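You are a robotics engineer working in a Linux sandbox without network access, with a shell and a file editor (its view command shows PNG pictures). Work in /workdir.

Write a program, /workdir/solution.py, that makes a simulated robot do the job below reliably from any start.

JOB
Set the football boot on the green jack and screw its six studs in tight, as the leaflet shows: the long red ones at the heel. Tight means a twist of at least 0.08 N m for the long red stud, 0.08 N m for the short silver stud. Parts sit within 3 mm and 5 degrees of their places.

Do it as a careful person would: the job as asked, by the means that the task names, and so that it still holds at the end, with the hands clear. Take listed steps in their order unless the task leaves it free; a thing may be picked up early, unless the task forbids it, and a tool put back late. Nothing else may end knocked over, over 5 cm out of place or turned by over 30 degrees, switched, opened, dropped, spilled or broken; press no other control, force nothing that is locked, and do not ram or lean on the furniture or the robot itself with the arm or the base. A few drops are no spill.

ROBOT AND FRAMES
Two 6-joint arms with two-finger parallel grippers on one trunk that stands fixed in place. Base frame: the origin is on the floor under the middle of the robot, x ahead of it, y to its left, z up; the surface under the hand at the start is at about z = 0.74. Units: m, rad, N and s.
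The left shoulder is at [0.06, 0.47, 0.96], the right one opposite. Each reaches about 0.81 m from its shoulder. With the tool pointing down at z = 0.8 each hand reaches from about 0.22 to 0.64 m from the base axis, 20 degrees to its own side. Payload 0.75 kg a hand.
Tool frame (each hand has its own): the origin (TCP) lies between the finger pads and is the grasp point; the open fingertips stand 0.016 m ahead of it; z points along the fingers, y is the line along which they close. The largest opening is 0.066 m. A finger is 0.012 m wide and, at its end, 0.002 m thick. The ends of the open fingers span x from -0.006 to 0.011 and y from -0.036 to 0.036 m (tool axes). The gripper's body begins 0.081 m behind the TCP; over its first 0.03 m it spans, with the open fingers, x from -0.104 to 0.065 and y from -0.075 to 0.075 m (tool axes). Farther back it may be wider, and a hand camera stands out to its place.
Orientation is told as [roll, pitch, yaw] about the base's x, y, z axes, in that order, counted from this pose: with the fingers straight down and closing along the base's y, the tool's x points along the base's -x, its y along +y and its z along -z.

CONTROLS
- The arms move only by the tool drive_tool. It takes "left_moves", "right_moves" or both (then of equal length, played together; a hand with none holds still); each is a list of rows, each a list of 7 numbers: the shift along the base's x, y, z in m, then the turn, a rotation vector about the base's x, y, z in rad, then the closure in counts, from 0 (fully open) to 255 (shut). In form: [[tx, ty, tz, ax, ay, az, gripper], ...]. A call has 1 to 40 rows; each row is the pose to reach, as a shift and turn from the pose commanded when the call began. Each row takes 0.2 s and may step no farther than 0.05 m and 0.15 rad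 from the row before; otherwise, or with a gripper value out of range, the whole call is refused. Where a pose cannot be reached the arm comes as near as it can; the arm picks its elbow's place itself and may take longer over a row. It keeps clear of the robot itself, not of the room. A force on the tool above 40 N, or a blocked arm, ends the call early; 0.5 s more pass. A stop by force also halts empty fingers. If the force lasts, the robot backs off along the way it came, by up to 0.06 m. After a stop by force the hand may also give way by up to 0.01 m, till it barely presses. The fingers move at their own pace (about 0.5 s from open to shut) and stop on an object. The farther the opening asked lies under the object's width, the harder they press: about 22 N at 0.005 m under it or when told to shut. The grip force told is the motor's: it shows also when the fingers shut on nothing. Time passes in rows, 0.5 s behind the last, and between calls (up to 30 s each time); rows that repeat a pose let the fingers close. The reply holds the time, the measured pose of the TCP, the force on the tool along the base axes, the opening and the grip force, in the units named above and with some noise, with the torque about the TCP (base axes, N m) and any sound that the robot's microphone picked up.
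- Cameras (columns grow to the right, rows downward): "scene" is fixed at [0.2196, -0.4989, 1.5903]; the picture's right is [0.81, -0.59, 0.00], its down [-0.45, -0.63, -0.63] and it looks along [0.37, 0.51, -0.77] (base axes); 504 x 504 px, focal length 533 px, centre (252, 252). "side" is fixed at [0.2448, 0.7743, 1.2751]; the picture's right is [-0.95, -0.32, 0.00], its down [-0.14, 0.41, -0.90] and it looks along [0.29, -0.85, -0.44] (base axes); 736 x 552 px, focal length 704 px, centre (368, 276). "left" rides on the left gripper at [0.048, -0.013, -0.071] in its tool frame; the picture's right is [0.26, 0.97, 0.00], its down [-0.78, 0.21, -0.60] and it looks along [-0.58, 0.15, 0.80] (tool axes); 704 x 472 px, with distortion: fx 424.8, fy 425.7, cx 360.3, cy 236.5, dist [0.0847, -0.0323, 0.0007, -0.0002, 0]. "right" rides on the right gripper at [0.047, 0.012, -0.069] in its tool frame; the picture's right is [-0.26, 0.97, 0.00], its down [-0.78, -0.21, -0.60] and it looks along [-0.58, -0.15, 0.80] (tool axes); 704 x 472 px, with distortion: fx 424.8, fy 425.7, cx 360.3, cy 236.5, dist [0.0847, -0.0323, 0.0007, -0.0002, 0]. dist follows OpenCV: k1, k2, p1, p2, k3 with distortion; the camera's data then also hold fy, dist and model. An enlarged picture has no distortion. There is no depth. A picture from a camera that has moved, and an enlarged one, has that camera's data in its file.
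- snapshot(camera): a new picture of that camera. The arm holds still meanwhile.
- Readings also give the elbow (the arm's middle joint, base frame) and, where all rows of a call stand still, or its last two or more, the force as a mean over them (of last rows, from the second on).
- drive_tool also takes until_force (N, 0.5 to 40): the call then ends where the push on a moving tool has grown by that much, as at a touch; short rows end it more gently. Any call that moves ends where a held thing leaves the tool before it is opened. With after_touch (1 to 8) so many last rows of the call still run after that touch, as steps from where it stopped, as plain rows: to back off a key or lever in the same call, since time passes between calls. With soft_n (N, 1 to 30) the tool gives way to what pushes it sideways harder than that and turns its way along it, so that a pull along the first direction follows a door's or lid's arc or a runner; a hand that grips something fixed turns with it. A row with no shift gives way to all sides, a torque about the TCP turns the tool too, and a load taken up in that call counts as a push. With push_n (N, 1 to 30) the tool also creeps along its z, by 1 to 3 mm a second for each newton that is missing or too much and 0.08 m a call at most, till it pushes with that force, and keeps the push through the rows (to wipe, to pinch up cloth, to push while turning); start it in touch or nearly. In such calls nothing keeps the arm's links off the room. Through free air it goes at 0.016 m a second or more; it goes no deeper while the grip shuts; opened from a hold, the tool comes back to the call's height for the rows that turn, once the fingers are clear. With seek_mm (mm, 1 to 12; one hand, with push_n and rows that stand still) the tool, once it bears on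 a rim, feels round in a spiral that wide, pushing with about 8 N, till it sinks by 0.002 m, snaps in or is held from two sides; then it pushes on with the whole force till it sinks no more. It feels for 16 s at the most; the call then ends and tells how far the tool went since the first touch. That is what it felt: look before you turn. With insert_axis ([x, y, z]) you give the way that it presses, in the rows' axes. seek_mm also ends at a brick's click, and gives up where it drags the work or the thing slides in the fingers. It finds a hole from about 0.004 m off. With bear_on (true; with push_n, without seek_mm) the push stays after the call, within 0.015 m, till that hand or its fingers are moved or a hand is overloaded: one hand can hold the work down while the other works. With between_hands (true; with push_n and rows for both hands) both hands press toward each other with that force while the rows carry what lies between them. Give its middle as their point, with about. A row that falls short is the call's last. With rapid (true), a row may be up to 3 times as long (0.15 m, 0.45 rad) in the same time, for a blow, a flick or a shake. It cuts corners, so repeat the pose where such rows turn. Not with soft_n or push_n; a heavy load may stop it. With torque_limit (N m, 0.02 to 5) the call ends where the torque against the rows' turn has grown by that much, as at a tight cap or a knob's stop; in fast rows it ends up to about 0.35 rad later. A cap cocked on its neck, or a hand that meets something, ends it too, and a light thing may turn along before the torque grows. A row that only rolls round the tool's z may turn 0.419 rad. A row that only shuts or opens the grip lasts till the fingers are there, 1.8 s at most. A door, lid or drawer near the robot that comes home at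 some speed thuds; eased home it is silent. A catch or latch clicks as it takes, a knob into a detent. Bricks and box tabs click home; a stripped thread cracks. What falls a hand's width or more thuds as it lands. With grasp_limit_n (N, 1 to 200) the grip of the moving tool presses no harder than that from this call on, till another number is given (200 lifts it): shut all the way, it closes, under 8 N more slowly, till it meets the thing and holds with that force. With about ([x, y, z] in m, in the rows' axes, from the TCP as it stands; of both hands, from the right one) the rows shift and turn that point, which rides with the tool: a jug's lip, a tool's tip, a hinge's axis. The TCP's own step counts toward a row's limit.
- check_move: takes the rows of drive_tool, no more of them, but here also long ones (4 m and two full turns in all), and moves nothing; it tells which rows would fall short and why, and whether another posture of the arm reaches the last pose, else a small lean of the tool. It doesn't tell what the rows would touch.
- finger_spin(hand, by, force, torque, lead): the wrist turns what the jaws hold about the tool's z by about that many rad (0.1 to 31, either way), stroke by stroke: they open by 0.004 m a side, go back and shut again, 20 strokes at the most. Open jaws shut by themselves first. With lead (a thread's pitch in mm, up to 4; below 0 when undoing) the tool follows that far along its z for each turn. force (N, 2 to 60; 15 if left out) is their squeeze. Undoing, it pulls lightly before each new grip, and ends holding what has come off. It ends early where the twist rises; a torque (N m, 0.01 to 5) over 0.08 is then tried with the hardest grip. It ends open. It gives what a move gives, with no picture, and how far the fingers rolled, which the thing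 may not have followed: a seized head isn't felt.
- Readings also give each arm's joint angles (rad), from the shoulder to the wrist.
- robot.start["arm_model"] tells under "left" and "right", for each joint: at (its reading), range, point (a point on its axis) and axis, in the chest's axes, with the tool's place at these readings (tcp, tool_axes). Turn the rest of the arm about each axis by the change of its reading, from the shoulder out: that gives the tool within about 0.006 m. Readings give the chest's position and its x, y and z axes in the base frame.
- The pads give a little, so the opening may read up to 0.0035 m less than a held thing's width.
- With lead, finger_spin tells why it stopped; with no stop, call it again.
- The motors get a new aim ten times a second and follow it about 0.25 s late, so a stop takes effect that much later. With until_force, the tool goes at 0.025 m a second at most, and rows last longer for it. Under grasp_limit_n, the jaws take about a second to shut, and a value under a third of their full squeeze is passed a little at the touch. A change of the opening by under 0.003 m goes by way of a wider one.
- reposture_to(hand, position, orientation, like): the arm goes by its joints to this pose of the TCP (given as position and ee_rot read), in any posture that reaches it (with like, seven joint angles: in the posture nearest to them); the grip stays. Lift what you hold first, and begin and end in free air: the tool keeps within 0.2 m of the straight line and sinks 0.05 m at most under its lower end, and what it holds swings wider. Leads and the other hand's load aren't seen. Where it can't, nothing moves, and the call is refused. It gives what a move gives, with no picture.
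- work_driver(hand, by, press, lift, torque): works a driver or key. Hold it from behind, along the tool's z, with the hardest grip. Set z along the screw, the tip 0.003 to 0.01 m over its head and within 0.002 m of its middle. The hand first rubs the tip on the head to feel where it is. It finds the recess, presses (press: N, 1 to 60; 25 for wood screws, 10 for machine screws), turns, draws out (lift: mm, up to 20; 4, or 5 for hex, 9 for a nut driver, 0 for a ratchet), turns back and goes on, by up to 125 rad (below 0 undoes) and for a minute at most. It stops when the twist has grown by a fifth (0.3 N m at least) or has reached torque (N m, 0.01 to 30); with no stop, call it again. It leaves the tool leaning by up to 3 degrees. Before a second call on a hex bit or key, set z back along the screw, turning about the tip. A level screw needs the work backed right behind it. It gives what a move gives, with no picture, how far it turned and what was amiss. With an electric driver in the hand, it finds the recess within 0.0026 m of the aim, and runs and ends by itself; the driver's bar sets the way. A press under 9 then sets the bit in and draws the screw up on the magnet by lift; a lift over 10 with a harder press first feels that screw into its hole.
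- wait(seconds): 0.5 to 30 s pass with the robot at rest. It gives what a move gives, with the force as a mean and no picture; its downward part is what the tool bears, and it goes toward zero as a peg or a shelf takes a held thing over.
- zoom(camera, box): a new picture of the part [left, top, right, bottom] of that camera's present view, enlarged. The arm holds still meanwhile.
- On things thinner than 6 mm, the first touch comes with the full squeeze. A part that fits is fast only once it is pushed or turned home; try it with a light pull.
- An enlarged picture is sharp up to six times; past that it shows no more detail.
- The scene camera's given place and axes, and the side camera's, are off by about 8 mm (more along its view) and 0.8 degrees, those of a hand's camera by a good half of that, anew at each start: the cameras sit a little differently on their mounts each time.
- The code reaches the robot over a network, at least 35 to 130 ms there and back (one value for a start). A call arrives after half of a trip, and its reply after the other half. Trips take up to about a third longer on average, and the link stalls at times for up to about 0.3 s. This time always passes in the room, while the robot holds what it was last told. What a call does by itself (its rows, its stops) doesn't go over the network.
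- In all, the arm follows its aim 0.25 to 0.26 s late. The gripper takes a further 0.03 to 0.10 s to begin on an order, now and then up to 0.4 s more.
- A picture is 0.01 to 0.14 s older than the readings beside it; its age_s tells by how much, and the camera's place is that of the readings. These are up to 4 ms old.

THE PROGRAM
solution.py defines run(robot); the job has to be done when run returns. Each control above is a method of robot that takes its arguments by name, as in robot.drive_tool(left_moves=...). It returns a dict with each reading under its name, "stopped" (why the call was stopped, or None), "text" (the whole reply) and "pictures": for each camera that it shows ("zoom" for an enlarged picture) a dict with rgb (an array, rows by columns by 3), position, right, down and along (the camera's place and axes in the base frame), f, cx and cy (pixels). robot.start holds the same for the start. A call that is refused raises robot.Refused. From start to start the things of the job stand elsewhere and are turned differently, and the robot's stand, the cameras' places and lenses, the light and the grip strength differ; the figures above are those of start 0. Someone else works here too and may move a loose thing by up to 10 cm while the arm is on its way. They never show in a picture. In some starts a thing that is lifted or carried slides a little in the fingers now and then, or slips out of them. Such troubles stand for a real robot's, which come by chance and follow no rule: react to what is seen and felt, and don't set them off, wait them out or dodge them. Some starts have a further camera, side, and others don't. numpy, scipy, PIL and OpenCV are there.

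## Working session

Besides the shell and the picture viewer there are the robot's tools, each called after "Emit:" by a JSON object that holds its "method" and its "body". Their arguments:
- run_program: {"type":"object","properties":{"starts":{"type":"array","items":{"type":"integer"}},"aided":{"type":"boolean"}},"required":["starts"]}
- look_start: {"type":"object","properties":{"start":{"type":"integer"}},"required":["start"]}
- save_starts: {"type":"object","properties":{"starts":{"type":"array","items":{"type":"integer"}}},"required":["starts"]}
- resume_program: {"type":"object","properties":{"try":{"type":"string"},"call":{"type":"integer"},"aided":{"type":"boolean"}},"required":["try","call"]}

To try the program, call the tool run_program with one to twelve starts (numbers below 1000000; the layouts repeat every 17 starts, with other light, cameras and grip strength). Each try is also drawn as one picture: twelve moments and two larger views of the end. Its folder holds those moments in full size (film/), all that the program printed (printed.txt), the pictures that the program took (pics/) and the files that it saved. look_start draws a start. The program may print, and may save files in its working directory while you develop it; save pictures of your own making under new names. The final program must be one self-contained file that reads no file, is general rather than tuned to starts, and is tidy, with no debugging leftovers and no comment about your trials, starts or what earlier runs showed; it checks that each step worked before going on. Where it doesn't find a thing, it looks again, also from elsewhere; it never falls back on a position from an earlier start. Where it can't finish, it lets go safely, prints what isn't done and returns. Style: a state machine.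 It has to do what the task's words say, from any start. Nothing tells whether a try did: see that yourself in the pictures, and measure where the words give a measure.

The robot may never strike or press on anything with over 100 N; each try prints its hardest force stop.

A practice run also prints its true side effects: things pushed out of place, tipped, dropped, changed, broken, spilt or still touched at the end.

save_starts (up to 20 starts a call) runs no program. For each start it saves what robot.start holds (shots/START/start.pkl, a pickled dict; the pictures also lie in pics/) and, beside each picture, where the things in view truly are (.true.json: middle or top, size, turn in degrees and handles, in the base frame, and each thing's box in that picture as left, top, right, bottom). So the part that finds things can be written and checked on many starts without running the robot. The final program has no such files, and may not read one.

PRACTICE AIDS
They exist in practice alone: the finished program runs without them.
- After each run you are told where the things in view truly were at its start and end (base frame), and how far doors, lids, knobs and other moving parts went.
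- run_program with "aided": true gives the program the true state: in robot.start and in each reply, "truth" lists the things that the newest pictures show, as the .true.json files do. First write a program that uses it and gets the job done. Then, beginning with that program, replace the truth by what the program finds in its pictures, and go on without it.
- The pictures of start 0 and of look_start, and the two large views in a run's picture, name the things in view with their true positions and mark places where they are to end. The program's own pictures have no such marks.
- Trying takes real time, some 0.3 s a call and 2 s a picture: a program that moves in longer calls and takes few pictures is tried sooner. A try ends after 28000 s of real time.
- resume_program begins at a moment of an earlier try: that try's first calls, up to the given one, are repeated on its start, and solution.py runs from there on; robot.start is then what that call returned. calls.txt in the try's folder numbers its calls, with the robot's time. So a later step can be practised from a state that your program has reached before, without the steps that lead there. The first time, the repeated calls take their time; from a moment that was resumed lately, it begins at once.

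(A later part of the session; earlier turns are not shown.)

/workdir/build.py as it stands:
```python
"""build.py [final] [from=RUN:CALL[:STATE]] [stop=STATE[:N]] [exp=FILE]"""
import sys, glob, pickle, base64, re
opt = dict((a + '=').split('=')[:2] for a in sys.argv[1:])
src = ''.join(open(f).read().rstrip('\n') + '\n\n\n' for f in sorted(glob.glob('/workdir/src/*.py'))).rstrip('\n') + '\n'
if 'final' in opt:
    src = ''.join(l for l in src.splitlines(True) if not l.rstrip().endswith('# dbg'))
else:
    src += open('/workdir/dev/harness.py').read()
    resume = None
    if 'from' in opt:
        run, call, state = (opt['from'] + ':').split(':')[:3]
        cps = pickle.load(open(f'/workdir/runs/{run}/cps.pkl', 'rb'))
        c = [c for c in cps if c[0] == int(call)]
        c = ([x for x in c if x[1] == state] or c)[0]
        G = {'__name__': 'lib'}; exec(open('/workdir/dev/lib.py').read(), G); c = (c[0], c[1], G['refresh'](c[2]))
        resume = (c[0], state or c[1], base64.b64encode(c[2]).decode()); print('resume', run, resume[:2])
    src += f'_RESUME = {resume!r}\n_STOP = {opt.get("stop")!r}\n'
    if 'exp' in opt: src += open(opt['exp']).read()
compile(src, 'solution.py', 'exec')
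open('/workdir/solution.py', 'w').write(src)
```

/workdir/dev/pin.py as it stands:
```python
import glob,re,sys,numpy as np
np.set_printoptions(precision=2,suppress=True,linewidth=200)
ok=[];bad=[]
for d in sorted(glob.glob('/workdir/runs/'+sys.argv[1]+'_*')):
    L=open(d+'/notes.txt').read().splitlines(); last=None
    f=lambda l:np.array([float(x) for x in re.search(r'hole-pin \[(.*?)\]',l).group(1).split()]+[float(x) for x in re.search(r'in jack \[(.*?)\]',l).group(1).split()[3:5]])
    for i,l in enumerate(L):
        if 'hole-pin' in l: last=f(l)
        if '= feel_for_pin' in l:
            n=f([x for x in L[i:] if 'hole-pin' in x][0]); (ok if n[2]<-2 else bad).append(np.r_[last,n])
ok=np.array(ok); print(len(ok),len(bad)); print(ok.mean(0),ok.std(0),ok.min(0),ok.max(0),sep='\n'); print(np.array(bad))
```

Emit:
{"method": "run_program", "body": {"starts": [52,86,103,120,141,168,202,233,264,295,326,357], "aided": true}}

```text
start 52: the program ran to its end; ended at 123 s after 70 calls; force stops 0; side effects: none; picture: runs/053_start52/film.png
truly, at the start (base frame, m): football boot middle [0.615, 0.272, 0.816], turned 162.0 degrees; long red stud middle [0.462, -0.308, 0.767], turned -79.0 degrees; long red stud middle [0.491, -0.2, 0.767], turned -79.0 degrees; short silver stud middle [0.442, -0.21, 0.764], turned -79.0 degrees; short silver stud middle [0.452, -0.259, 0.764], turned -79.0 degrees; short silver stud middle [0.501, -0.249, 0.764], turned -79.0 degrees; short silver stud middle [0.511, -0.298, 0.764], turned -79.0 degrees; stud block middle [0.477, -0.254, 0.75], turned -79.0 degrees; carrying board middle [0.615, 0.271, 0.787], turned 162.0 degrees
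truly, at the end (base frame, m): football boot middle [0.56, -0.019, 0.844], turned -180.0 degrees; long red stud middle [0.462, -0.308, 0.767], turned -79.0 degrees; long red stud middle [0.491, -0.2, 0.767], turned -79.0 degrees; short silver stud middle [0.442, -0.21, 0.764], turned -79.0 degrees; short silver stud middle [0.452, -0.259, 0.764], turned -79.0 degrees; short silver stud middle [0.501, -0.249, 0.764], turned -79.0 degrees; short silver stud middle [0.511, -0.298, 0.764], turned -79.0 degrees; stud block middle [0.477, -0.254, 0.75], turned -79.0 degrees; leaflet middle [0.84, -0.119, 0.873], turned -96.0 degrees; carrying board middle [0.603, 0.273, 0.787], turned 169.0 degrees

start 86: the program ran to its end; ended at 127 s after 72 calls; force stops 0; side effects: none; picture: runs/053_start86/film.png
truly, at the start (base frame, m): football boot middle [0.615, 0.272, 0.816], turned 162.0 degrees; long red stud middle [0.462, -0.308, 0.767], turned -79.0 degrees; long red stud middle [0.491, -0.2, 0.767], turned -79.0 degrees; short silver stud middle [0.442, -0.21, 0.764], turned -79.0 degrees; short silver stud middle [0.452, -0.259, 0.764], turned -79.0 degrees; short silver stud middle [0.501, -0.249, 0.764], turned -79.0 degrees; short silver stud middle [0.511, -0.298, 0.764], turned -79.0 degrees; stud block middle [0.477, -0.254, 0.75], turned -79.0 degrees; carrying board middle [0.615, 0.271, 0.787], turned 162.0 degrees
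truly, at the end (base frame, m): football boot middle [0.56, -0.02, 0.844], turned -180.0 degrees; long red stud middle [0.462, -0.308, 0.767], turned -79.0 degrees; long red stud middle [0.491, -0.2, 0.767], turned -79.0 degrees; short silver stud middle [0.442, -0.21, 0.764], turned -79.0 degrees; short silver stud middle [0.452, -0.259, 0.764], turned -79.0 degrees; short silver stud middle [0.501, -0.249, 0.764], turned -79.0 degrees; short silver stud middle [0.511, -0.298, 0.764], turned -79.0 degrees; stud block middle [0.477, -0.254, 0.75], turned -79.0 degrees; carrying board middle [0.607, 0.273, 0.787], turned 166.0 degrees; leaflet middle [0.84, -0.119, 0.873], turned -96.0 degrees

start 103: the program ran to its end; ended at 128 s after 68 calls; force stops 0; side effects: none; picture: runs/053_start103/film.png
truly, at the start (base frame, m): football boot middle [0.615, 0.272, 0.816], turned 162.0 degrees; long red stud middle [0.462, -0.308, 0.767], turned -79.0 degrees; long red stud middle [0.491, -0.2, 0.767], turned -79.0 degrees; short silver stud middle [0.442, -0.21, 0.764], turned -79.0 degrees; short silver stud middle [0.452, -0.259, 0.764], turned -79.0 degrees; short silver stud middle [0.501, -0.249, 0.764], turned -79.0 degrees; short silver stud middle [0.511, -0.298, 0.764], turned -79.0 degrees; stud block middle [0.477, -0.254, 0.75], turned -79.0 degrees; carrying board middle [0.615, 0.271, 0.787], turned 162.0 degrees
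truly, at the end (base frame, m): football boot middle [0.56, -0.02, 0.844], turned -180.0 degrees; long red stud middle [0.462, -0.308, 0.767], turned -79.0 degrees; long red stud middle [0.491, -0.2, 0.767], turned -79.0 degrees; short silver stud middle [0.442, -0.21, 0.764], turned -79.0 degrees; short silver stud middle [0.452, -0.259, 0.764], turned -79.0 degrees; short silver stud middle [0.501, -0.249, 0.764], turned -79.0 degrees; short silver stud middle [0.511, -0.298, 0.764], turned -79.0 degrees; stud block middle [0.477, -0.254, 0.75], turned -79.0 degrees; carrying board middle [0.604, 0.274, 0.787], turned 167.0 degrees; leaflet middle [0.84, -0.119, 0.873], turned -96.0 degrees

start 120: the program ran to its end; ended at 129 s after 72 calls; force stops 0; side effects: none; picture: runs/053_start120/film.png
truly, at the start (base frame, m): football boot middle [0.615, 0.272, 0.816], turned 162.0 degrees; long red stud middle [0.462, -0.308, 0.767], turned -79.0 degrees; long red stud middle [0.492, -0.2, 0.767], turned -79.0 degrees; short silver stud middle [0.443, -0.21, 0.764], turned -79.0 degrees; short silver stud middle [0.452, -0.259, 0.764], turned -79.0 degrees; short silver stud middle [0.501, -0.249, 0.764], turned -79.0 degrees; short silver stud middle [0.511, -0.298, 0.764], turned -79.0 degrees; stud block middle [0.477, -0.254, 0.75], turned -79.0 degrees; carrying board middle [0.615, 0.272, 0.787], turned 162.0 degrees
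truly, at the end (base frame, m): football boot middle [0.56, -0.019, 0.844], turned -180.0 degrees; long red stud middle [0.462, -0.308, 0.767], turned -79.0 degrees; long red stud middle [0.492, -0.2, 0.767], turned -79.0 degrees; short silver stud middle [0.443, -0.21, 0.764], turned -79.0 degrees; short silver stud middle [0.452, -0.259, 0.764], turned -79.0 degrees; short silver stud middle [0.501, -0.249, 0.764], turned -79.0 degrees; short silver stud middle [0.511, -0.298, 0.764], turned -79.0 degrees; stud block middle [0.477, -0.254, 0.75], turned -79.0 degrees; carrying board middle [0.602, 0.273, 0.787], turned 169.0 degrees; leaflet middle [0.84, -0.119, 0.873], turned -96.0 degrees

start 141: the program ran to its end; ended at 124 s after 69 calls; force stops 0; side effects: none; picture: runs/053_start141/film.png
truly, at the start (base frame, m): football boot middle [0.602, 0.336, 0.816], turned -164.0 degrees; long red stud middle [0.455, -0.283, 0.767], turned -124.0 degrees; long red stud middle [0.552, -0.228, 0.767], turned -124.0 degrees; short silver stud middle [0.511, -0.2, 0.764], turned -124.0 degrees; short silver stud middle [0.483, -0.242, 0.764], turned -124.0 degrees; short silver stud middle [0.524, -0.27, 0.764], turned -124.0 degrees; short silver stud middle [0.497, -0.311, 0.764], turned -124.0 degrees; stud block middle [0.504, -0.256, 0.75], turned -124.0 degrees
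truly, at the end (base frame, m): football boot middle [0.61, 0.031, 0.844], turned 180.0 degrees; long red stud middle [0.455, -0.283, 0.767], turned -124.0 degrees; long red stud middle [0.552, -0.228, 0.767], turned -124.0 degrees; short silver stud middle [0.511, -0.2, 0.764], turned -124.0 degrees; short silver stud middle [0.483, -0.242, 0.764], turned -124.0 degrees; short silver stud middle [0.524, -0.27, 0.764], turned -124.0 degrees; short silver stud middle [0.497, -0.311, 0.764], turned -124.0 degrees; stud block middle [0.504, -0.256, 0.75], turned -124.0 degrees; leaflet middle [0.868, 0.049, 0.873], turned -80.0 degrees; carrying board middle [0.603, 0.336, 0.787], turned -164.0 degrees

start 168: the program ran to its end; ended at 132 s after 73 calls; force stops 0; side effects: none; picture: runs/053_start168/film.png
truly, at the start (base frame, m): football boot middle [0.615, 0.268, 0.816], turned 175.0 degrees; long red stud middle [0.5, -0.368, 0.767], turned -118.0 degrees; long red stud middle [0.591, -0.302, 0.767], turned -118.0 degrees; short silver stud middle [0.547, -0.279, 0.764], turned -118.0 degrees; short silver stud middle [0.524, -0.323, 0.764], turned -118.0 degrees; short silver stud middle [0.568, -0.347, 0.764], turned -118.0 degrees; short silver stud middle [0.545, -0.391, 0.764], turned -118.0 degrees; stud block middle [0.546, -0.335, 0.75], turned -118.0 degrees; carrying board middle [0.616, 0.268, 0.787], turned 175.0 degrees
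truly, at the end (base frame, m): football boot middle [0.56, -0.02, 0.844], turned 180.0 degrees; long red stud middle [0.5, -0.368, 0.767], turned -118.0 degrees; long red stud middle [0.591, -0.302, 0.767], turned -118.0 degrees; short silver stud middle [0.547, -0.279, 0.764], turned -118.0 degrees; short silver stud middle [0.524, -0.323, 0.764], turned -118.0 degrees; short silver stud middle [0.568, -0.347, 0.764], turned -118.0 degrees; short silver stud middle [0.545, -0.391, 0.764], turned -118.0 degrees; stud block middle [0.546, -0.335, 0.75], turned -118.0 degrees; carrying board middle [0.613, 0.267, 0.787], turned 177.0 degrees; leaflet middle [0.838, -0.003, 0.873], turned -82.0 degrees

start 202: the program ran to its end; ended at 130 s after 74 calls; force stops 0; side effects: none; picture: runs/053_start202/film.png
truly, at the start (base frame, m): football boot middle [0.615, 0.268, 0.816], turned 175.0 degrees; long red stud middle [0.5, -0.368, 0.767], turned -118.0 degrees; long red stud middle [0.591, -0.302, 0.767], turned -118.0 degrees; short silver stud middle [0.547, -0.279, 0.764], turned -118.0 degrees; short silver stud middle [0.524, -0.323, 0.764], turned -118.0 degrees; short silver stud middle [0.568, -0.347, 0.764], turned -118.0 degrees; short silver stud middle [0.545, -0.391, 0.764], turned -118.0 degrees; stud block middle [0.546, -0.335, 0.75], turned -118.0 degrees; carrying board middle [0.616, 0.268, 0.787], turned 175.0 degrees
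truly, at the end (base frame, m): football boot middle [0.56, -0.019, 0.844], turned 180.0 degrees; long red stud middle [0.5, -0.368, 0.767], turned -118.0 degrees; long red stud middle [0.591, -0.302, 0.767], turned -118.0 degrees; short silver stud middle [0.547, -0.279, 0.764], turned -118.0 degrees; short silver stud middle [0.524, -0.323, 0.764], turned -118.0 degrees; short silver stud middle [0.568, -0.347, 0.764], turned -118.0 degrees; short silver stud middle [0.545, -0.391, 0.764], turned -118.0 degrees; stud block middle [0.546, -0.335, 0.75], turned -118.0 degrees; carrying board middle [0.611, 0.268, 0.787], turned 177.0 degrees; leaflet middle [0.838, -0.003, 0.873], turned -82.0 degrees

start 233: the program ran to its end; ended at 124 s after 70 calls; force stops 0; side effects: none; picture: runs/053_start233/film.png
truly, at the start (base frame, m): football boot middle [0.428, 0.145, 0.816], turned 176.0 degrees; long red stud middle [0.539, -0.395, 0.767], turned -61.0 degrees; long red stud middle [0.535, -0.283, 0.767], turned -61.0 degrees; short silver stud middle [0.491, -0.307, 0.764], turned -61.0 degrees; short silver stud middle [0.515, -0.351, 0.764], turned -61.0 degrees; short silver stud middle [0.559, -0.327, 0.764], turned -61.0 degrees; short silver stud middle [0.583, -0.371, 0.764], turned -61.0 degrees; carrying board middle [0.429, 0.145, 0.787], turned 176.0 degrees; stud block middle [0.537, -0.339, 0.75], turned -61.0 degrees
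truly, at the end (base frame, m): football boot middle [0.561, -0.02, 0.844], turned -180.0 degrees; long red stud middle [0.539, -0.395, 0.767], turned -61.0 degrees; long red stud middle [0.535, -0.283, 0.767], turned -61.0 degrees; short silver stud middle [0.491, -0.307, 0.764], turned -61.0 degrees; short silver stud middle [0.515, -0.351, 0.764], turned -61.0 degrees; short silver stud middle [0.559, -0.327, 0.764], turned -61.0 degrees; short silver stud middle [0.583, -0.371, 0.764], turned -61.0 degrees; carrying board middle [0.43, 0.145, 0.787], turned 175.0 degrees; leaflet middle [0.761, 0.081, 0.873], turned -97.0 degrees; stud block middle [0.537, -0.339, 0.75], turned -61.0 degrees

start 264: the program ran to its end; ended at 123 s after 67 calls; force stops 0; side effects: none; picture: runs/053_start264/film.png
truly, at the start (base frame, m): football boot middle [0.533, 0.267, 0.816], turned 169.0 degrees; long red stud middle [0.512, -0.346, 0.767], turned -90.0 degrees; long red stud middle [0.563, -0.246, 0.767], turned -90.0 degrees; short silver stud middle [0.513, -0.246, 0.764], turned -90.0 degrees; short silver stud middle [0.512, -0.296, 0.764], turned -90.0 degrees; short silver stud middle [0.562, -0.296, 0.764], turned -90.0 degrees; short silver stud middle [0.562, -0.346, 0.764], turned -90.0 degrees; stud block middle [0.537, -0.296, 0.75], turned -90.0 degrees; carrying board middle [0.533, 0.267, 0.787], turned 169.0 degrees
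truly, at the end (base frame, m): football boot middle [0.56, -0.02, 0.844], turned -180.0 degrees; long red stud middle [0.512, -0.346, 0.767], turned -90.0 degrees; long red stud middle [0.563, -0.246, 0.767], turned -90.0 degrees; short silver stud middle [0.513, -0.246, 0.764], turned -90.0 degrees; short silver stud middle [0.512, -0.296, 0.764], turned -90.0 degrees; short silver stud middle [0.562, -0.296, 0.764], turned -90.0 degrees; short silver stud middle [0.562, -0.346, 0.764], turned -90.0 degrees; stud block middle [0.537, -0.296, 0.75], turned -90.0 degrees; carrying board middle [0.533, 0.267, 0.787], turned 169.0 degrees; leaflet middle [0.813, -0.1, 0.873], turned -87.0 degrees

start 295: the program ran to its end; ended at 127 s after 69 calls; force stops 0; side effects: none; picture: runs/053_start295/film.png
truly, at the start (base frame, m): football boot middle [0.453, 0.211, 0.816], turned 150.0 degrees; long red stud middle [0.406, -0.302, 0.767], turned -83.0 degrees; long red stud middle [0.444, -0.197, 0.767], turned -83.0 degrees; short silver stud middle [0.395, -0.203, 0.764], turned -83.0 degrees; short silver stud middle [0.4, -0.253, 0.764], turned -83.0 degrees; short silver stud middle [0.45, -0.247, 0.764], turned -83.0 degrees; short silver stud middle [0.456, -0.297, 0.764], turned -83.0 degrees; stud block middle [0.425, -0.25, 0.75], turned -83.0 degrees; carrying board middle [0.453, 0.211, 0.787], turned 150.0 degrees
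truly, at the end (base frame, m): football boot middle [0.56, -0.02, 0.844], turned -180.0 degrees; long red stud middle [0.406, -0.302, 0.767], turned -83.0 degrees; long red stud middle [0.444, -0.197, 0.767], turned -83.0 degrees; short silver stud middle [0.395, -0.203, 0.764], turned -83.0 degrees; short silver stud middle [0.4, -0.253, 0.764], turned -83.0 degrees; short silver stud middle [0.45, -0.247, 0.764], turned -83.0 degrees; short silver stud middle [0.456, -0.297, 0.764], turned -83.0 degrees; stud block middle [0.425, -0.25, 0.75], turned -83.0 degrees; carrying board middle [0.453, 0.211, 0.787], turned 150.0 degrees; leaflet middle [0.762, -0.067, 0.873], turned -96.0 degrees

start 326: the program ran to its end; ended at 125 s after 67 calls; force stops 0; side effects: none; picture: runs/053_start326/film.png
truly, at the start (base frame, m): football boot middle [0.534, 0.265, 0.816], turned -147.0 degrees; long red stud middle [0.44, -0.292, 0.767], turned -111.0 degrees; long red stud middle [0.522, -0.216, 0.767], turned -111.0 degrees; short silver stud middle [0.475, -0.198, 0.764], turned -111.0 degrees; short silver stud middle [0.458, -0.245, 0.764], turned -111.0 degrees; short silver stud middle [0.504, -0.263, 0.764], turned -111.0 degrees; short silver stud middle [0.487, -0.31, 0.764], turned -111.0 degrees; stud block middle [0.481, -0.254, 0.75], turned -111.0 degrees; carrying board middle [0.534, 0.265, 0.787], turned -147.0 degrees
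truly, at the end (base frame, m): football boot middle [0.56, -0.02, 0.844], turned 180.0 degrees; long red stud middle [0.44, -0.292, 0.767], turned -111.0 degrees; long red stud middle [0.522, -0.216, 0.767], turned -111.0 degrees; short silver stud middle [0.475, -0.198, 0.764], turned -111.0 degrees; short silver stud middle [0.458, -0.245, 0.764], turned -111.0 degrees; short silver stud middle [0.504, -0.263, 0.764], turned -111.0 degrees; short silver stud middle [0.487, -0.31, 0.764], turned -111.0 degrees; stud block middle [0.481, -0.254, 0.75], turned -111.0 degrees; leaflet middle [0.78, 0.072, 0.873], turned -92.0 degrees; carrying board middle [0.536, 0.265, 0.787], turned -147.0 degrees

start 357: the program ran to its end; ended at 174 s after 100 calls; force stops 0; side effects: none; picture: runs/053_start357/film.png
truly, at the start (base frame, m): football boot middle [0.568, 0.277, 0.816], turned -147.0 degrees; long red stud middle [0.53, -0.338, 0.767], turned -119.0 degrees; long red stud middle [0.622, -0.274, 0.767], turned -119.0 degrees; short silver stud middle [0.579, -0.25, 0.764], turned -119.0 degrees; short silver stud middle [0.554, -0.294, 0.764], turned -119.0 degrees; short silver stud middle [0.598, -0.318, 0.764], turned -119.0 degrees; short silver stud middle [0.574, -0.362, 0.764], turned -119.0 degrees; stud block middle [0.576, -0.306, 0.75], turned -119.0 degrees
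truly, at the end (base frame, m): football boot middle [0.561, -0.021, 0.844], turned -180.0 degrees; long red stud middle [0.53, -0.338, 0.767], turned -119.0 degrees; long red stud middle [0.622, -0.274, 0.767], turned -119.0 degrees; short silver stud middle [0.579, -0.25, 0.764], turned -119.0 degrees; short silver stud middle [0.554, -0.294, 0.764], turned -119.0 degrees; short silver stud middle [0.598, -0.318, 0.764], turned -119.0 degrees; short silver stud middle [0.574, -0.362, 0.764], turned -119.0 degrees; stud block middle [0.576, -0.306, 0.75], turned -119.0 degrees; carrying board middle [0.582, 0.259, 0.787], turned -149.0 degrees; leaflet middle [0.839, -0.111, 0.873], turned -97.0 degrees
lift_boot: stopped in row 9 (left hand): the held thing left the tool
```

```bash
cd /workdir; for d in runs/053_*; do echo -n "$(basename $d): "; sed -n '/= find_jack/,/= align_boot/p' $d/notes.txt | grep -E " jack (left|right|not)" | sed -E 's/.*jack (left|right) (\[[^]]*\]) ([0-9]+) surprise ([0-9.]+).*/\2 \4/; s/.*not seen/NOT/' | tr '\n' ' '; echo; done; python dev/pin.py 053; python build.py final && awk 'length>120{print FILENAME": "FNR": "length}' solution.py; cp -r src tmp/src_054; md5sum solution.py; tail -5 solution.py
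```

```text
053_start103: [69, 69, 69, 69, 69] 2.3 [64] 1.3 [79] 1.5 [62] 3.2 [73] 2.7 
053_start120: [71, 71, 71, 71, 71] 2.3 [64] 1.3 [57] 1.3 [62] 1.2 [73] 1.9 
053_start141: [63, 63, 62, 62, 62] 1.7 [66] 1.2 [70] 2.6 [64] 1.7 [69] 1.7 
053_start168: [66, 67, 66, 66, 66] 0.7 [69] 1.6 [71] 1.4 [61] 2.1 [72] 1.4 
053_start202: [73, 73, 73, 73, 73] 1.0 [63] 0.6 [70] 1.3 [62] 1.8 [72] 1.1 
053_start233: [72, 72, 72, 72, 72] 1.6 [63] 1.0 [49] 0.9 [57] 2.0 [72] 2.3 
053_start264: [64, 65, 61, 64, 17] 1.1 [65] 2.2 [58] 1.1 [69] 0.9 [74] 1.2 
053_start295: [66, 66, 66, 66, 66] 0.7 [64] 0.9 [73] 1.5 [64] 1.6 [73] 1.4 
053_start326: [67, 68, 67, 67, 68] 1.4 [68] 2.9 [71] 0.4 [67] 1.1 [71] 2.1 
053_start357: [68, 68, 68, 68, 68] 2.9 [68] 3.8 [81] 1.6 [62] 1.9 [69] 1.6 
053_start52: [62, 62, 62, 32, 62] 2.5 [69] 1.4 [68] 1.3 [62] 2.5 [73] 1.9 
053_start86: [66, 66, 66, 66, 66] 2.5 [65] 1.6 [70] 1.4 [66] 2.7 [72] 1.2 
12 0
[ 0.29  1.47  5.85 24.74 29.52  0.54  0.57 -8.38 34.49 38.37]
[ 0.45  0.35  1.39 16.78 20.19  0.44  0.41  2.24 19.8  20.22]
[ -0.42   0.78   3.29   1.76   4.25  -0.06   0.09 -12.35   2.02  14.76]
[ 0.99  1.9   7.59 55.15 69.61  1.48  1.51 -4.36 70.43 81.72]
[]
ae7d409027054c94dfbe80ca6a2c8172  solution.py


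def run(robot):
    job = Job(robot)
    job.run(job.look_round)
```

Emit:
{"method": "run_program", "body": {"starts": [1700,1718,1737,1755,1773,1792,1810,1829,1847,1866,1885,400016]}}

```text
start 1700: the program ran to its end; ended at 655 s after 275 calls; force stops 0; side effects: none; picture: runs/054_start1700/film.png
truly, at the start (base frame, m): football boot middle [0.568, 0.277, 0.816], turned -147.0 degrees; long red stud middle [0.53, -0.338, 0.767], turned -119.0 degrees; long red stud middle [0.622, -0.274, 0.767], turned -119.0 degrees; short silver stud middle [0.579, -0.25, 0.764], turned -119.0 degrees; short silver stud middle [0.554, -0.294, 0.764], turned -119.0 degrees; short silver stud middle [0.598, -0.318, 0.764], turned -119.0 degrees; short silver stud middle [0.574, -0.362, 0.764], turned -119.0 degrees; stud block middle [0.576, -0.306, 0.75], turned -119.0 degrees
truly, at the end (base frame, m): football boot middle [0.56, -0.02, 0.844], turned 180.0 degrees; long red stud middle [0.532, -0.328, 0.767], turned -118.0 degrees; long red stud middle [0.623, -0.263, 0.767], turned -119.0 degrees; short silver stud middle [0.579, -0.239, 0.764], turned -118.0 degrees; short silver stud middle [0.555, -0.284, 0.764], turned -119.0 degrees; short silver stud middle [0.6, -0.307, 0.764], turned -119.0 degrees; short silver stud middle [0.576, -0.35, 0.764], turned -126.0 degrees; stud block middle [0.577, -0.295, 0.75], turned -118.0 degrees; carrying board middle [0.567, 0.277, 0.787], turned -147.0 degrees
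check_boot: the boot does not sit right on the jack
reach_for_stud: the fingers are not on the flats of a stud
reach_for_stud: the stud is no longer where it was
reach_for_stud: the stud is no longer where it was
reach_for_stud: the stud is no longer where it was
reach_for_stud: the stud is no longer where it was
reach_for_stud: the stud is no longer where it was
reach_for_stud: the stud is no longer where it was
reach_for_stud: the stud is no longer where it was
reach_for_stud: the stud is no longer where it was
reach_for_stud: the stud is no longer where it was
Not done: no tight stud at the far heel; no tight stud at the near heel; no tight stud at the far ball; no tight stud at the near ball; no tight stud at the far toe; no tight stud at the near toe.

start 1718: the program ran to its end; ended at 2735 s after 1201 calls; force stops 0; side effects: none; picture: runs/054_start1718/film.png
truly, at the start (base frame, m): football boot middle [0.615, 0.272, 0.816], turned 162.0 degrees; long red stud middle [0.462, -0.308, 0.767], turned -79.0 degrees; long red stud middle [0.491, -0.2, 0.767], turned -79.0 degrees; short silver stud middle [0.442, -0.21, 0.764], turned -79.0 degrees; short silver stud middle [0.452, -0.259, 0.764], turned -79.0 degrees; short silver stud middle [0.501, -0.249, 0.764], turned -79.0 degrees; short silver stud middle [0.511, -0.298, 0.764], turned -79.0 degrees; stud block middle [0.477, -0.254, 0.75], turned -79.0 degrees; carrying board middle [0.615, 0.271, 0.787], turned 162.0 degrees
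truly, at the end (base frame, m): football boot middle [0.56, -0.02, 0.844], turned 180.0 degrees; long red stud middle [0.581, 0.067, 0.904], turned -128.0 degrees; long red stud middle [0.54, 0.067, 0.904], turned 171.0 degrees; short silver stud middle [0.581, -0.097, 0.902], turned -175.0 degrees; short silver stud middle [0.536, -0.047, 0.902], turned -169.0 degrees; short silver stud middle [0.533, -0.096, 0.902], turned -172.0 degrees; short silver stud middle [0.586, -0.047, 0.902], turned -172.0 degrees; stud block middle [0.475, -0.255, 0.75], turned -79.0 degrees; carrying board middle [0.605, 0.274, 0.787], turned 167.0 degrees
inspect_boot: the boot has rolled on the jack
inspect_boot: the boot has rolled on the jack
Done: the boot is on the jack, with six tight studs.

start 1737: the program ran to its end; ended at 2888 s after 1243 calls; force stops 0; side effects: none; picture: runs/054_start1737/film.png
truly, at the start (base frame, m): football boot middle [0.534, 0.265, 0.816], turned -147.0 degrees; long red stud middle [0.44, -0.292, 0.767], turned -111.0 degrees; long red stud middle [0.522, -0.216, 0.767], turned -111.0 degrees; short silver stud middle [0.475, -0.198, 0.764], turned -111.0 degrees; short silver stud middle [0.458, -0.245, 0.764], turned -111.0 degrees; short silver stud middle [0.504, -0.263, 0.764], turned -111.0 degrees; short silver stud middle [0.487, -0.31, 0.764], turned -111.0 degrees; stud block middle [0.481, -0.254, 0.75], turned -111.0 degrees; carrying board middle [0.534, 0.265, 0.787], turned -147.0 degrees
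truly, at the end (base frame, m): football boot middle [0.56, -0.02, 0.844], turned 180.0 degrees; long red stud middle [0.54, 0.067, 0.904], turned 109.0 degrees; long red stud middle [0.581, 0.067, 0.904], turned 172.0 degrees; short silver stud middle [0.581, -0.096, 0.902], turned 125.0 degrees; short silver stud middle [0.533, -0.096, 0.902], turned 128.0 degrees; short silver stud middle [0.536, -0.047, 0.902], turned 131.0 degrees; short silver stud middle [0.586, -0.047, 0.902], turned 115.0 degrees; stud block middle [0.479, -0.254, 0.75], turned -112.0 degrees; carrying board middle [0.534, 0.265, 0.787], turned -147.0 degrees
inspect_boot: the boot has rolled on the jack
Done: the boot is on the jack, with six tight studs.

start 1755: the program ran to its end; ended at 2840 s after 1230 calls; force stops 0; side effects: none; picture: runs/054_start1755/film.png
truly, at the start (base frame, m): football boot middle [0.538, 0.283, 0.816], turned -146.0 degrees; long red stud middle [0.427, -0.353, 0.767], turned -116.0 degrees; long red stud middle [0.516, -0.285, 0.767], turned -116.0 degrees; short silver stud middle [0.471, -0.263, 0.764], turned -116.0 degrees; short silver stud middle [0.449, -0.308, 0.764], turned -116.0 degrees; short silver stud middle [0.494, -0.33, 0.764], turned -116.0 degrees; short silver stud middle [0.472, -0.375, 0.764], turned -116.0 degrees; stud block middle [0.472, -0.319, 0.75], turned -116.0 degrees; carrying board middle [0.538, 0.283, 0.787], turned -146.0 degrees
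truly, at the end (base frame, m): football boot middle [0.56, -0.02, 0.844], turned 180.0 degrees; long red stud middle [0.54, 0.067, 0.904], turned 109.0 degrees; long red stud middle [0.581, 0.067, 0.904], turned 170.0 degrees; short silver stud middle [0.533, -0.096, 0.902], turned 126.0 degrees; short silver stud middle [0.581, -0.097, 0.902], turned -175.0 degrees; short silver stud middle [0.536, -0.047, 0.902], turned 130.0 degrees; short silver stud middle [0.586, -0.047, 0.902], turned 128.0 degrees; stud block middle [0.47, -0.318, 0.75], turned -117.0 degrees; carrying board middle [0.539, 0.283, 0.787], turned -146.0 degrees
Done: the boot is on the jack, with six tight studs.

start 1773: the program ran to its end; ended at 2893 s after 1266 calls; force stops 0; side effects: none; picture: runs/054_start1773/film.png
truly, at the start (base frame, m): football boot middle [0.602, 0.336, 0.816], turned -164.0 degrees; long red stud middle [0.455, -0.283, 0.767], turned -124.0 degrees; long red stud middle [0.552, -0.228, 0.767], turned -124.0 degrees; short silver stud middle [0.511, -0.2, 0.764], turned -124.0 degrees; short silver stud middle [0.483, -0.242, 0.764], turned -124.0 degrees; short silver stud middle [0.524, -0.27, 0.764], turned -124.0 degrees; short silver stud middle [0.497, -0.311, 0.764], turned -124.0 degrees; stud block middle [0.504, -0.256, 0.75], turned -124.0 degrees
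truly, at the end (base frame, m): football boot middle [0.61, 0.03, 0.844], turned 180.0 degrees; long red stud middle [0.59, 0.117, 0.904], turned 175.0 degrees; long red stud middle [0.631, 0.117, 0.904], turned 178.0 degrees; short silver stud middle [0.584, -0.046, 0.902], turned 128.0 degrees; short silver stud middle [0.586, 0.003, 0.902], turned 124.0 degrees; short silver stud middle [0.632, -0.046, 0.902], turned 119.0 degrees; short silver stud middle [0.636, 0.003, 0.902], turned 122.0 degrees; stud block middle [0.503, -0.256, 0.75], turned -124.0 degrees; carrying board middle [0.603, 0.336, 0.787], turned -164.0 degrees
inspect_boot: the boot has rolled on the jack
Done: the boot is on the jack, with six tight studs.

start 1792: the program ran to its end; ended at 2838 s after 1232 calls; force stops 0; side effects: none; picture: runs/054_start1792/film.png
truly, at the start (base frame, m): football boot middle [0.612, 0.259, 0.816], turned -167.0 degrees; long red stud middle [0.511, -0.374, 0.767], turned -78.0 degrees; long red stud middle [0.54, -0.266, 0.767], turned -78.0 degrees; short silver stud middle [0.491, -0.276, 0.764], turned -78.0 degrees; short silver stud middle [0.501, -0.325, 0.764], turned -78.0 degrees; short silver stud middle [0.55, -0.315, 0.764], turned -78.0 degrees; short silver stud middle [0.56, -0.364, 0.764], turned -78.0 degrees; stud block middle [0.526, -0.32, 0.75], turned -78.0 degrees
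truly, at the end (base frame, m): football boot middle [0.56, -0.019, 0.844], turned 180.0 degrees; long red stud middle [0.581, 0.067, 0.904], turned -128.0 degrees; long red stud middle [0.54, 0.067, 0.904], turned 155.0 degrees; short silver stud middle [0.536, -0.047, 0.902], turned -170.0 degrees; short silver stud middle [0.581, -0.096, 0.902], turned -175.0 degrees; short silver stud middle [0.533, -0.096, 0.902], turned -172.0 degrees; short silver stud middle [0.586, -0.047, 0.902], turned -171.0 degrees; stud block middle [0.519, -0.321, 0.75], turned -78.0 degrees; carrying board middle [0.612, 0.259, 0.787], turned -167.0 degrees
inspect_boot: the boot has rolled on the jack
Done: the boot is on the jack, with six tight studs.

start 1810: the program ran to its end; ended at 2941 s after 1284 calls; force stops 0; side effects: none; picture: runs/054_start1810/film.png
truly, at the start (base frame, m): football boot middle [0.497, 0.253, 0.816], turned 156.0 degrees; long red stud middle [0.481, -0.32, 0.767], turned -75.0 degrees; long red stud middle [0.503, -0.21, 0.767], turned -75.0 degrees; short silver stud middle [0.455, -0.223, 0.764], turned -75.0 degrees; short silver stud middle [0.468, -0.271, 0.764], turned -75.0 degrees; short silver stud middle [0.516, -0.258, 0.764], turned -75.0 degrees; short silver stud middle [0.529, -0.307, 0.764], turned -75.0 degrees; carrying board middle [0.497, 0.253, 0.787], turned 156.0 degrees; stud block middle [0.492, -0.265, 0.75], turned -75.0 degrees
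truly, at the end (base frame, m): football boot middle [0.56, -0.02, 0.844], turned 180.0 degrees; long red stud middle [0.581, 0.067, 0.904], turned -127.0 degrees; long red stud middle [0.54, 0.067, 0.904], turned 170.0 degrees; short silver stud middle [0.581, -0.097, 0.902], turned -175.0 degrees; short silver stud middle [0.536, -0.047, 0.902], turned -169.0 degrees; short silver stud middle [0.533, -0.096, 0.902], turned -173.0 degrees; short silver stud middle [0.586, -0.047, 0.902], turned -173.0 degrees; stud block middle [0.492, -0.265, 0.75], turned -75.0 degrees; carrying board middle [0.497, 0.253, 0.787], turned 156.0 degrees
set_stud: the stud is not seen over its socket
check_stud: the stud does not show down on its socket
inspect_boot: the boot has rolled on the jack
inspect_boot: the boot has rolled on the jack
Done: the boot is on the jack, with six tight studs.

start 1829: the program ran to its end; ended at 2858 s after 1218 calls; force stops 0; side effects: none; picture: runs/054_start1829/film.png
truly, at the start (base frame, m): football boot middle [0.539, 0.284, 0.816], turned 162.0 degrees; long red stud middle [0.446, -0.225, 0.767], turned -55.0 degrees; long red stud middle [0.43, -0.114, 0.767], turned -55.0 degrees; short silver stud middle [0.389, -0.143, 0.764], turned -55.0 degrees; short silver stud middle [0.417, -0.184, 0.764], turned -55.0 degrees; short silver stud middle [0.458, -0.155, 0.764], turned -55.0 degrees; short silver stud middle [0.487, -0.196, 0.764], turned -55.0 degrees; stud block middle [0.438, -0.17, 0.75], turned -55.0 degrees; carrying board middle [0.539, 0.284, 0.787], turned 162.0 degrees
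truly, at the end (base frame, m): football boot middle [0.56, -0.019, 0.844], turned 180.0 degrees; long red stud middle [0.581, 0.067, 0.904], turned -128.0 degrees; long red stud middle [0.54, 0.067, 0.904], turned 170.0 degrees; short silver stud middle [0.536, -0.047, 0.902], turned -168.0 degrees; short silver stud middle [0.581, -0.096, 0.902], turned -176.0 degrees; short silver stud middle [0.533, -0.096, 0.902], turned -171.0 degrees; short silver stud middle [0.586, -0.047, 0.902], turned -172.0 degrees; stud block middle [0.438, -0.17, 0.75], turned -55.0 degrees; carrying board middle [0.539, 0.284, 0.787], turned 162.0 degrees
set_stud: the stud is not seen over its socket
Done: the boot is on the jack, with six tight studs.

start 1847: the program ran to its end; ended at 2852 s after 1200 calls; force stops 0; side effects: none; picture: runs/054_start1847/film.png
truly, at the start (base frame, m): football boot middle [0.478, 0.231, 0.816], turned 164.0 degrees; long red stud middle [0.533, -0.376, 0.767], turned -80.0 degrees; long red stud middle [0.565, -0.269, 0.767], turned -80.0 degrees; short silver stud middle [0.516, -0.278, 0.764], turned -80.0 degrees; short silver stud middle [0.524, -0.327, 0.764], turned -80.0 degrees; short silver stud middle [0.574, -0.318, 0.764], turned -80.0 degrees; short silver stud middle [0.582, -0.367, 0.764], turned -80.0 degrees; carrying board middle [0.478, 0.231, 0.787], turned 164.0 degrees; stud block middle [0.549, -0.323, 0.75], turned -80.0 degrees
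truly, at the end (base frame, m): football boot middle [0.56, -0.02, 0.844], turned 180.0 degrees; long red stud middle [0.581, 0.067, 0.904], turned -128.0 degrees; long red stud middle [0.54, 0.067, 0.904], turned 169.0 degrees; short silver stud middle [0.536, -0.047, 0.902], turned -168.0 degrees; short silver stud middle [0.581, -0.096, 0.902], turned -174.0 degrees; short silver stud middle [0.533, -0.096, 0.902], turned -173.0 degrees; short silver stud middle [0.586, -0.047, 0.902], turned -171.0 degrees; carrying board middle [0.478, 0.231, 0.787], turned 164.0 degrees; stud block middle [0.549, -0.323, 0.75], turned -80.0 degrees
inspect_boot: the boot has rolled on the jack
Done: the boot is on the jack, with six tight studs.

start 1866: the program ran to its end; ended at 2874 s after 1240 calls; force stops 0; side effects: none; picture: runs/054_start1866/film.png
truly, at the start (base frame, m): football boot middle [0.604, 0.317, 0.816], turned -170.0 degrees; long red stud middle [0.543, -0.358, 0.767], turned -109.0 degrees; long red stud middle [0.623, -0.28, 0.767], turned -109.0 degrees; short silver stud middle [0.576, -0.264, 0.764], turned -109.0 degrees; short silver stud middle [0.56, -0.311, 0.764], turned -109.0 degrees; short silver stud middle [0.607, -0.327, 0.764], turned -109.0 degrees; short silver stud middle [0.591, -0.374, 0.764], turned -109.0 degrees; stud block middle [0.583, -0.319, 0.75], turned -109.0 degrees
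truly, at the end (base frame, m): football boot middle [0.56, -0.02, 0.844], turned 180.0 degrees; long red stud middle [0.581, 0.067, 0.904], turned -128.0 degrees; long red stud middle [0.54, 0.067, 0.904], turned 170.0 degrees; short silver stud middle [0.581, -0.097, 0.902], turned 125.0 degrees; short silver stud middle [0.536, -0.047, 0.902], turned -169.0 degrees; short silver stud middle [0.533, -0.096, 0.902], turned -172.0 degrees; short silver stud middle [0.586, -0.047, 0.902], turned -171.0 degrees; stud block middle [0.582, -0.319, 0.75], turned -109.0 degrees; carrying board middle [0.604, 0.317, 0.787], turned -171.0 degrees
check_stud: the stud does not show down on its socket
inspect_boot: the boot has rolled on the jack
inspect_boot: the boot has rolled on the jack
Done: the boot is on the jack, with six tight studs.

start 1885: the program ran to its end; ended at 2968 s after 1210 calls; force stops 0; side effects: none; picture: runs/054_start1885/film.png
truly, at the start (base frame, m): football boot middle [0.615, 0.268, 0.816], turned 175.0 degrees; long red stud middle [0.5, -0.368, 0.767], turned -118.0 degrees; long red stud middle [0.591, -0.302, 0.767], turned -118.0 degrees; short silver stud middle [0.547, -0.279, 0.764], turned -118.0 degrees; short silver stud middle [0.524, -0.323, 0.764], turned -118.0 degrees; short silver stud middle [0.568, -0.347, 0.764], turned -118.0 degrees; short silver stud middle [0.545, -0.391, 0.764], turned -118.0 degrees; carrying board middle [0.616, 0.268, 0.787], turned 175.0 degrees; stud block middle [0.546, -0.335, 0.75], turned -118.0 degrees
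truly, at the end (base frame, m): football boot middle [0.56, -0.02, 0.844], turned 180.0 degrees; long red stud middle [0.54, 0.067, 0.904], turned 96.0 degrees; long red stud middle [0.581, 0.067, 0.904], turned 172.0 degrees; short silver stud middle [0.581, -0.097, 0.902], turned 125.0 degrees; short silver stud middle [0.533, -0.096, 0.902], turned 128.0 degrees; short silver stud middle [0.536, -0.047, 0.902], turned 131.0 degrees; short silver stud middle [0.586, -0.047, 0.902], turned 128.0 degrees; stud block middle [0.543, -0.336, 0.75], turned -117.0 degrees; carrying board middle [0.614, 0.268, 0.787], turned 176.0 degrees
inspect_boot: the boot has rolled on the jack
Done: the boot is on the jack, with six tight studs.

start 400016: the program ran to its end; ended at 3003 s after 1291 calls; force stops 0; side effects: none; picture: runs/054_start400016/film.png
truly, at the start (base frame, m): football boot middle [0.453, 0.211, 0.816], turned 150.0 degrees; long red stud middle [0.406, -0.302, 0.767], turned -83.0 degrees; long red stud middle [0.444, -0.197, 0.767], turned -83.0 degrees; short silver stud middle [0.395, -0.203, 0.764], turned -83.0 degrees; short silver stud middle [0.4, -0.253, 0.764], turned -83.0 degrees; short silver stud middle [0.45, -0.247, 0.764], turned -83.0 degrees; short silver stud middle [0.456, -0.297, 0.764], turned -83.0 degrees; stud block middle [0.425, -0.25, 0.75], turned -83.0 degrees; carrying board middle [0.453, 0.211, 0.787], turned 150.0 degrees
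truly, at the end (base frame, m): football boot middle [0.56, -0.02, 0.844], turned 180.0 degrees; long red stud middle [0.581, 0.067, 0.904], turned -128.0 degrees; long red stud middle [0.54, 0.067, 0.904], turned 171.0 degrees; short silver stud middle [0.533, -0.096, 0.902], turned 128.0 degrees; short silver stud middle [0.581, -0.097, 0.902], turned -174.0 degrees; short silver stud middle [0.536, -0.047, 0.902], turned 132.0 degrees; short silver stud middle [0.586, -0.047, 0.902], turned -171.0 degrees; stud block middle [0.425, -0.25, 0.75], turned -83.0 degrees; carrying board middle [0.453, 0.211, 0.787], turned 150.0 degrees
set_stud: the stud is not seen over its socket
inspect_boot: the boot has rolled on the jack
check_stud: the stud does not show down on its socket
inspect_boot: the boot has rolled on the jack
check_stud: the stud is not seen in its socket
inspect_boot: the boot has rolled on the jack
Done: the boot is on the jack, with six tight studs.
```

```bash
cd /workdir
ls runs/054_start1737; head -5 runs/054_start1737/calls.txt | cut -c1-300; sed -n '215,262p' runs/054_start1737/calls.txt | cut -c1-200; cat dev/tight.py; grep -il "crack" runs/054_*/*.txt
```

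```text
calls.txt
film
film.png
pics
printed.txt
solution.py
1 1.7 s reposture_to
2 2.5 s reposture_to
3 4.1 s drive_tool
4 4.1 s snapshot
5 7.1 s drive_tool
215 461.4 s drive_tool
216 462.3 s drive_tool
217 462.4 s zoom
218 466.2 s drive_tool
219 467.4 s drive_tool
220 469.1 s drive_tool
221 470.9 s drive_tool
222 472.6 s drive_tool
223 474.4 s drive_tool
224 475.6 s drive_tool
225 479.3 s drive_tool
226 480.5 s drive_tool
227 482.2 s drive_tool
228 484.0 s drive_tool
229 485.8 s drive_tool
230 487.5 s drive_tool
231 488.5 s drive_tool
232 492.2 s drive_tool
233 493.4 s drive_tool
234 495.2 s drive_tool
235 496.9 s drive_tool
236 498.7 s drive_tool
237 500.4 s drive_tool
238 501.6 s drive_tool
239 505.4 s drive_tool
240 506.5 s drive_tool
241 508.3 s drive_tool
242 510.0 s drive_tool
243 511.8 s drive_tool
244 513.6 s drive_tool
245 514.7 s drive_tool
246 518.5 s drive_tool
247 521.7 s drive_tool
248 524.9 s drive_tool
249 528.0 s drive_tool
250 530.2 s drive_tool
251 531.4 s drive_tool
252 531.4 s zoom
253 533.9 s drive_tool
254 538.6 s drive_tool
255 543.7 s drive_tool
256 543.7 s snapshot
257 548.6 s drive_tool
258 552.4 s drive_tool
259 552.5 s snapshot
260 556.0 s drive_tool
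261 559.1 s drive_tool
262 559.2 s zoom
"""tight.py RUNPREFIX: per stud, the last tightening steps"""
import sys,glob,re
for d in sorted(glob.glob(f'/workdir/runs/{sys.argv[1]}*')):
    L=open(d+'/notes.txt').read().splitlines(); out=[]; 
    for i,l in enumerate(L):
        if '===== tighten_stud' in l:
            j=i+1
            while j<len(L) and '=====' not in L[j]: j+=1
            S=[[float(x) for x in re.findall(r'-?\d+\.?\d*',m.split('step')[1])] for m in L[i:j] if ' step ' in m]
            h=[m for m in L[j:j+14] if ' height ' in m][:1]
            if S: out.append('%d:g%.1f M%+.2f F%.0f h%s'%(len(S),S[-1][0],S[-1][3]-sum(s[3] for s in S[:-1])/max(len(S)-1,1),S[-1][4],'%.1f'%float(re.findall(r'-?\d+\.?\d*',h[0].split('height')[1])[2]) if h else '?'))
    print(d.split('_start')[1],' | '.join(out))
```

```bash
cd /workdir && python dev/tight.py 052; cat > solution.py <<'EOF'
def run(robot):
    s = robot.start
    print(s['text'][:900])
    print([(t['name'], t['centre'], t['yaw'], t['tilt'], t.get('foot_top_z')) for t in s.get('truth', []) if t['centre'][2] > 0.8])
EOF
```

```text
2025 15:g16.0 M+0.27 F30 h-0.0 | 15:g16.0 M+0.24 F30 h0.0 | 15:g16.0 M+0.22 F30 h0.0 | 15:g16.0 M+0.29 F30 h0.0 | 15:g16.0 M+0.25 F30 h-0.0 | 15:g16.0 M+0.10 F30 h0.1
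31000 15:g15.8 M+0.33 F33 h0.0 | 15:g15.8 M+0.28 F33 h-0.1 | 15:g15.8 M+0.20 F33 h-0.2 | 15:g15.8 M+0.26 F33 h0.0 | 15:g16.0 M+0.32 F33 h-0.0 | 15:g16.0 M+0.28 F33 h0.0
52 
555555 15:g15.8 M+0.35 F33 h0.0 | 15:g16.0 M+0.32 F33 h-0.0 | 15:g16.0 M+0.26 F33 h-0.0 | 15:g16.0 M+0.24 F33 h-0.1 | 15:g16.0 M+0.24 F33 h0.0 | 15:g16.0 M+0.19 F34 h0.1
68 15:g15.8 M+0.33 F33 h0.1 | 15:g15.8 M+0.35 F33 h-0.1 | 15:g15.5 M+0.22 F32 h0.0 | 15:g15.8 M+0.30 F33 h-0.0 | 15:g15.8 M+0.25 F33 h-0.0 | 15:g16.0 M+0.35 F33 h0.1
71 15:g16.0 M+0.33 F33 h0.0 | 15:g16.0 M+0.25 F33 h-0.0 | 15:g16.0 M+0.27 F33 h-0.7 | 3:g15.6 M+0.26 F33 h-0.3 | 15:g16.0 M+0.23 F33 h-0.1 | 15:g16.0 M+0.28 F33 h-0.0 | 15:g16.0 M+0.33 F33 h-0.0
72 15:g15.8 M+0.26 F33 h-0.0 | 15:g15.9 M+0.32 F33 h0.0 | 15:g15.7 M+0.29 F33 h-0.7 | 3:g15.8 M+0.36 F33 h-0.3 | 15:g15.8 M+0.24 F33 h? | 3:g15.8 M+0.34 F33 h-0.1 | 11:g15.9 M+0.36 F33 h0.1 | 15:g15.9 M+0.35 F33 h0.0
73 20:g15.8 M+0.23 F31 h-0.1 | 20:g15.8 M+0.39 F30 h-0.3 | 15:g16.0 M+0.32 F31 h-0.0 | 20:g15.8 M+0.26 F31 h0.0 | 15:g16.0 M+0.33 F31 h0.0 | 15:g16.0 M+0.31 F31 h0.0
83 15:g16.2 M+0.19 F26 h0.1 | 15:g15.9 M+0.27 F26 h0.0 | 15:g15.9 M+0.26 F26 h-0.2 | 11:g15.9 M+0.22 F26 h-0.0 | 15:g15.9 M+0.24 F26 h0.0 | 15:g15.9 M+0.22 F26 h0.0
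84 19:g16.0 M+0.22 F30 h0.0 | 15:g15.8 M+0.24 F30 h0.0 | 15:g15.8 M+0.24 F30 h-0.3 | 15:g16.0 M+0.32 F30 h0.0 | 15:g16.0 M+0.28 F30 h0.0 | 15:g16.0 M+0.26 F30 h-0.0
9101 15:g15.9 M+0.31 F33 h? | 3:g15.9 M+0.28 F32 h-0.0 | 15:g15.9 M+0.26 F33 h0.0 | 19:g16.1 M+0.26 F33 h0.1 | 15:g15.9 M+0.25 F33 h-0.0 | 15:g16.1 M+0.32 F33 h0.0 | 15:g15.9 M+0.28 F33 h-0.0
99 15:g16.0 M+0.21 F23 h0.0 | 15:g16.0 M+0.24 F23 h0.0 | 15:g16.0 M+0.09 F23 h-0.2 | 15:g16.0 M+0.22 F23 h0.0 | 15:g16.3 M+0.18 F23 h0.0 | 15:g16.0 M+0.16 F23 h-0.0
```

Emit:
{"method": "resume_program", "body": {"try": "054_start1737", "call": 244, "aided": true}}

```text
start 1737: the program ran to its end; ended at 514 s after 0 calls; force stops 0; side effects: boot stud is still touched; picture: runs/055_start1737/film.png
truly, at the start (base frame, m): football boot middle [0.534, 0.265, 0.816], turned -147.0 degrees; long red stud middle [0.44, -0.292, 0.767], turned -111.0 degrees; long red stud middle [0.522, -0.216, 0.767], turned -111.0 degrees; short silver stud middle [0.475, -0.198, 0.764], turned -111.0 degrees; short silver stud middle [0.458, -0.245, 0.764], turned -111.0 degrees; short silver stud middle [0.504, -0.263, 0.764], turned -111.0 degrees; short silver stud middle [0.487, -0.31, 0.764], turned -111.0 degrees; stud block middle [0.481, -0.254, 0.75], turned -111.0 degrees; carrying board middle [0.534, 0.265, 0.787], turned -147.0 degrees
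truly, at the end (base frame, m): football boot middle [0.56, -0.02, 0.844], turned 177.0 degrees; long red stud middle [0.439, -0.291, 0.767], turned -112.0 degrees; long red stud middle [0.522, -0.216, 0.767], turned -112.0 degrees; short silver stud middle [0.475, -0.198, 0.764], turned -111.0 degrees; short silver stud middle [0.457, -0.245, 0.764], turned -111.0 degrees; short silver stud middle [0.504, -0.263, 0.764], turned -112.0 degrees; short silver stud middle [0.589, -0.049, 0.9], turned 112.0 degrees; leaflet middle [0.78, 0.072, 0.873], turned -92.0 degrees; stud block middle [0.48, -0.254, 0.75], turned -111.0 degrees; carrying board middle [0.534, 0.265, 0.787], turned -147.0 degrees
time: 513.6
left_position: [0.2989, 0.364, 1.0318]
left_ee_rot: [0.007, -0.009, -0.009]
left_ft_force: [-0.1, 0.1, 0.4]
left_mean force: [-0.13, -0.12, 0.06]
left_moment: [0.0, 0.0, 0.01]
left_finger_gap: 0.0661
left_grasp_force: 0.0
left_joint angles: [0.424, -0.321, 0.0, 1.997, -0.01, 1.459, 0.415]
left_elbow: [0.0252, 0.486, 1.2629]
right_position: [0.5818, -0.0525, 0.9154]
right_ee_rot: [0.071, -0.717, 0.063]
right_ft_force: [-7.9, -10.0, -0.3]
right_mean force: [-7.73, -9.06, 0.04]
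right_moment: [0.17, -0.05, 0.28]
right_finger_gap: 0.016
right_grasp_force: 21.0
right_joint angles: [0.789, 0.829, 0.0, 0.92, -0.536, 0.846, 0.946]
right_elbow: [0.244, -0.2839, 1.1189]
right joints allow a turn about the tool's z of: [2.094, -4.014]
chest position: [-0.0001, 0.0, 0.96]
chest axes: [[1.0, 0.0, 0.0], [0.0, 1.0, 0.0], [0.0, 0.0, 1.0]]
[('football boot', [0.56, -0.02, 0.844], 177.0, 4, [0.786, 0.902]), ('short silver stud', [0.589, -0.049, 0.9], 112.0, 4, [0.89, 0.909]), ('leaflet', [0.78, 0.072, 0.873], -92.0, 0, [0.74, 1.005])]
```

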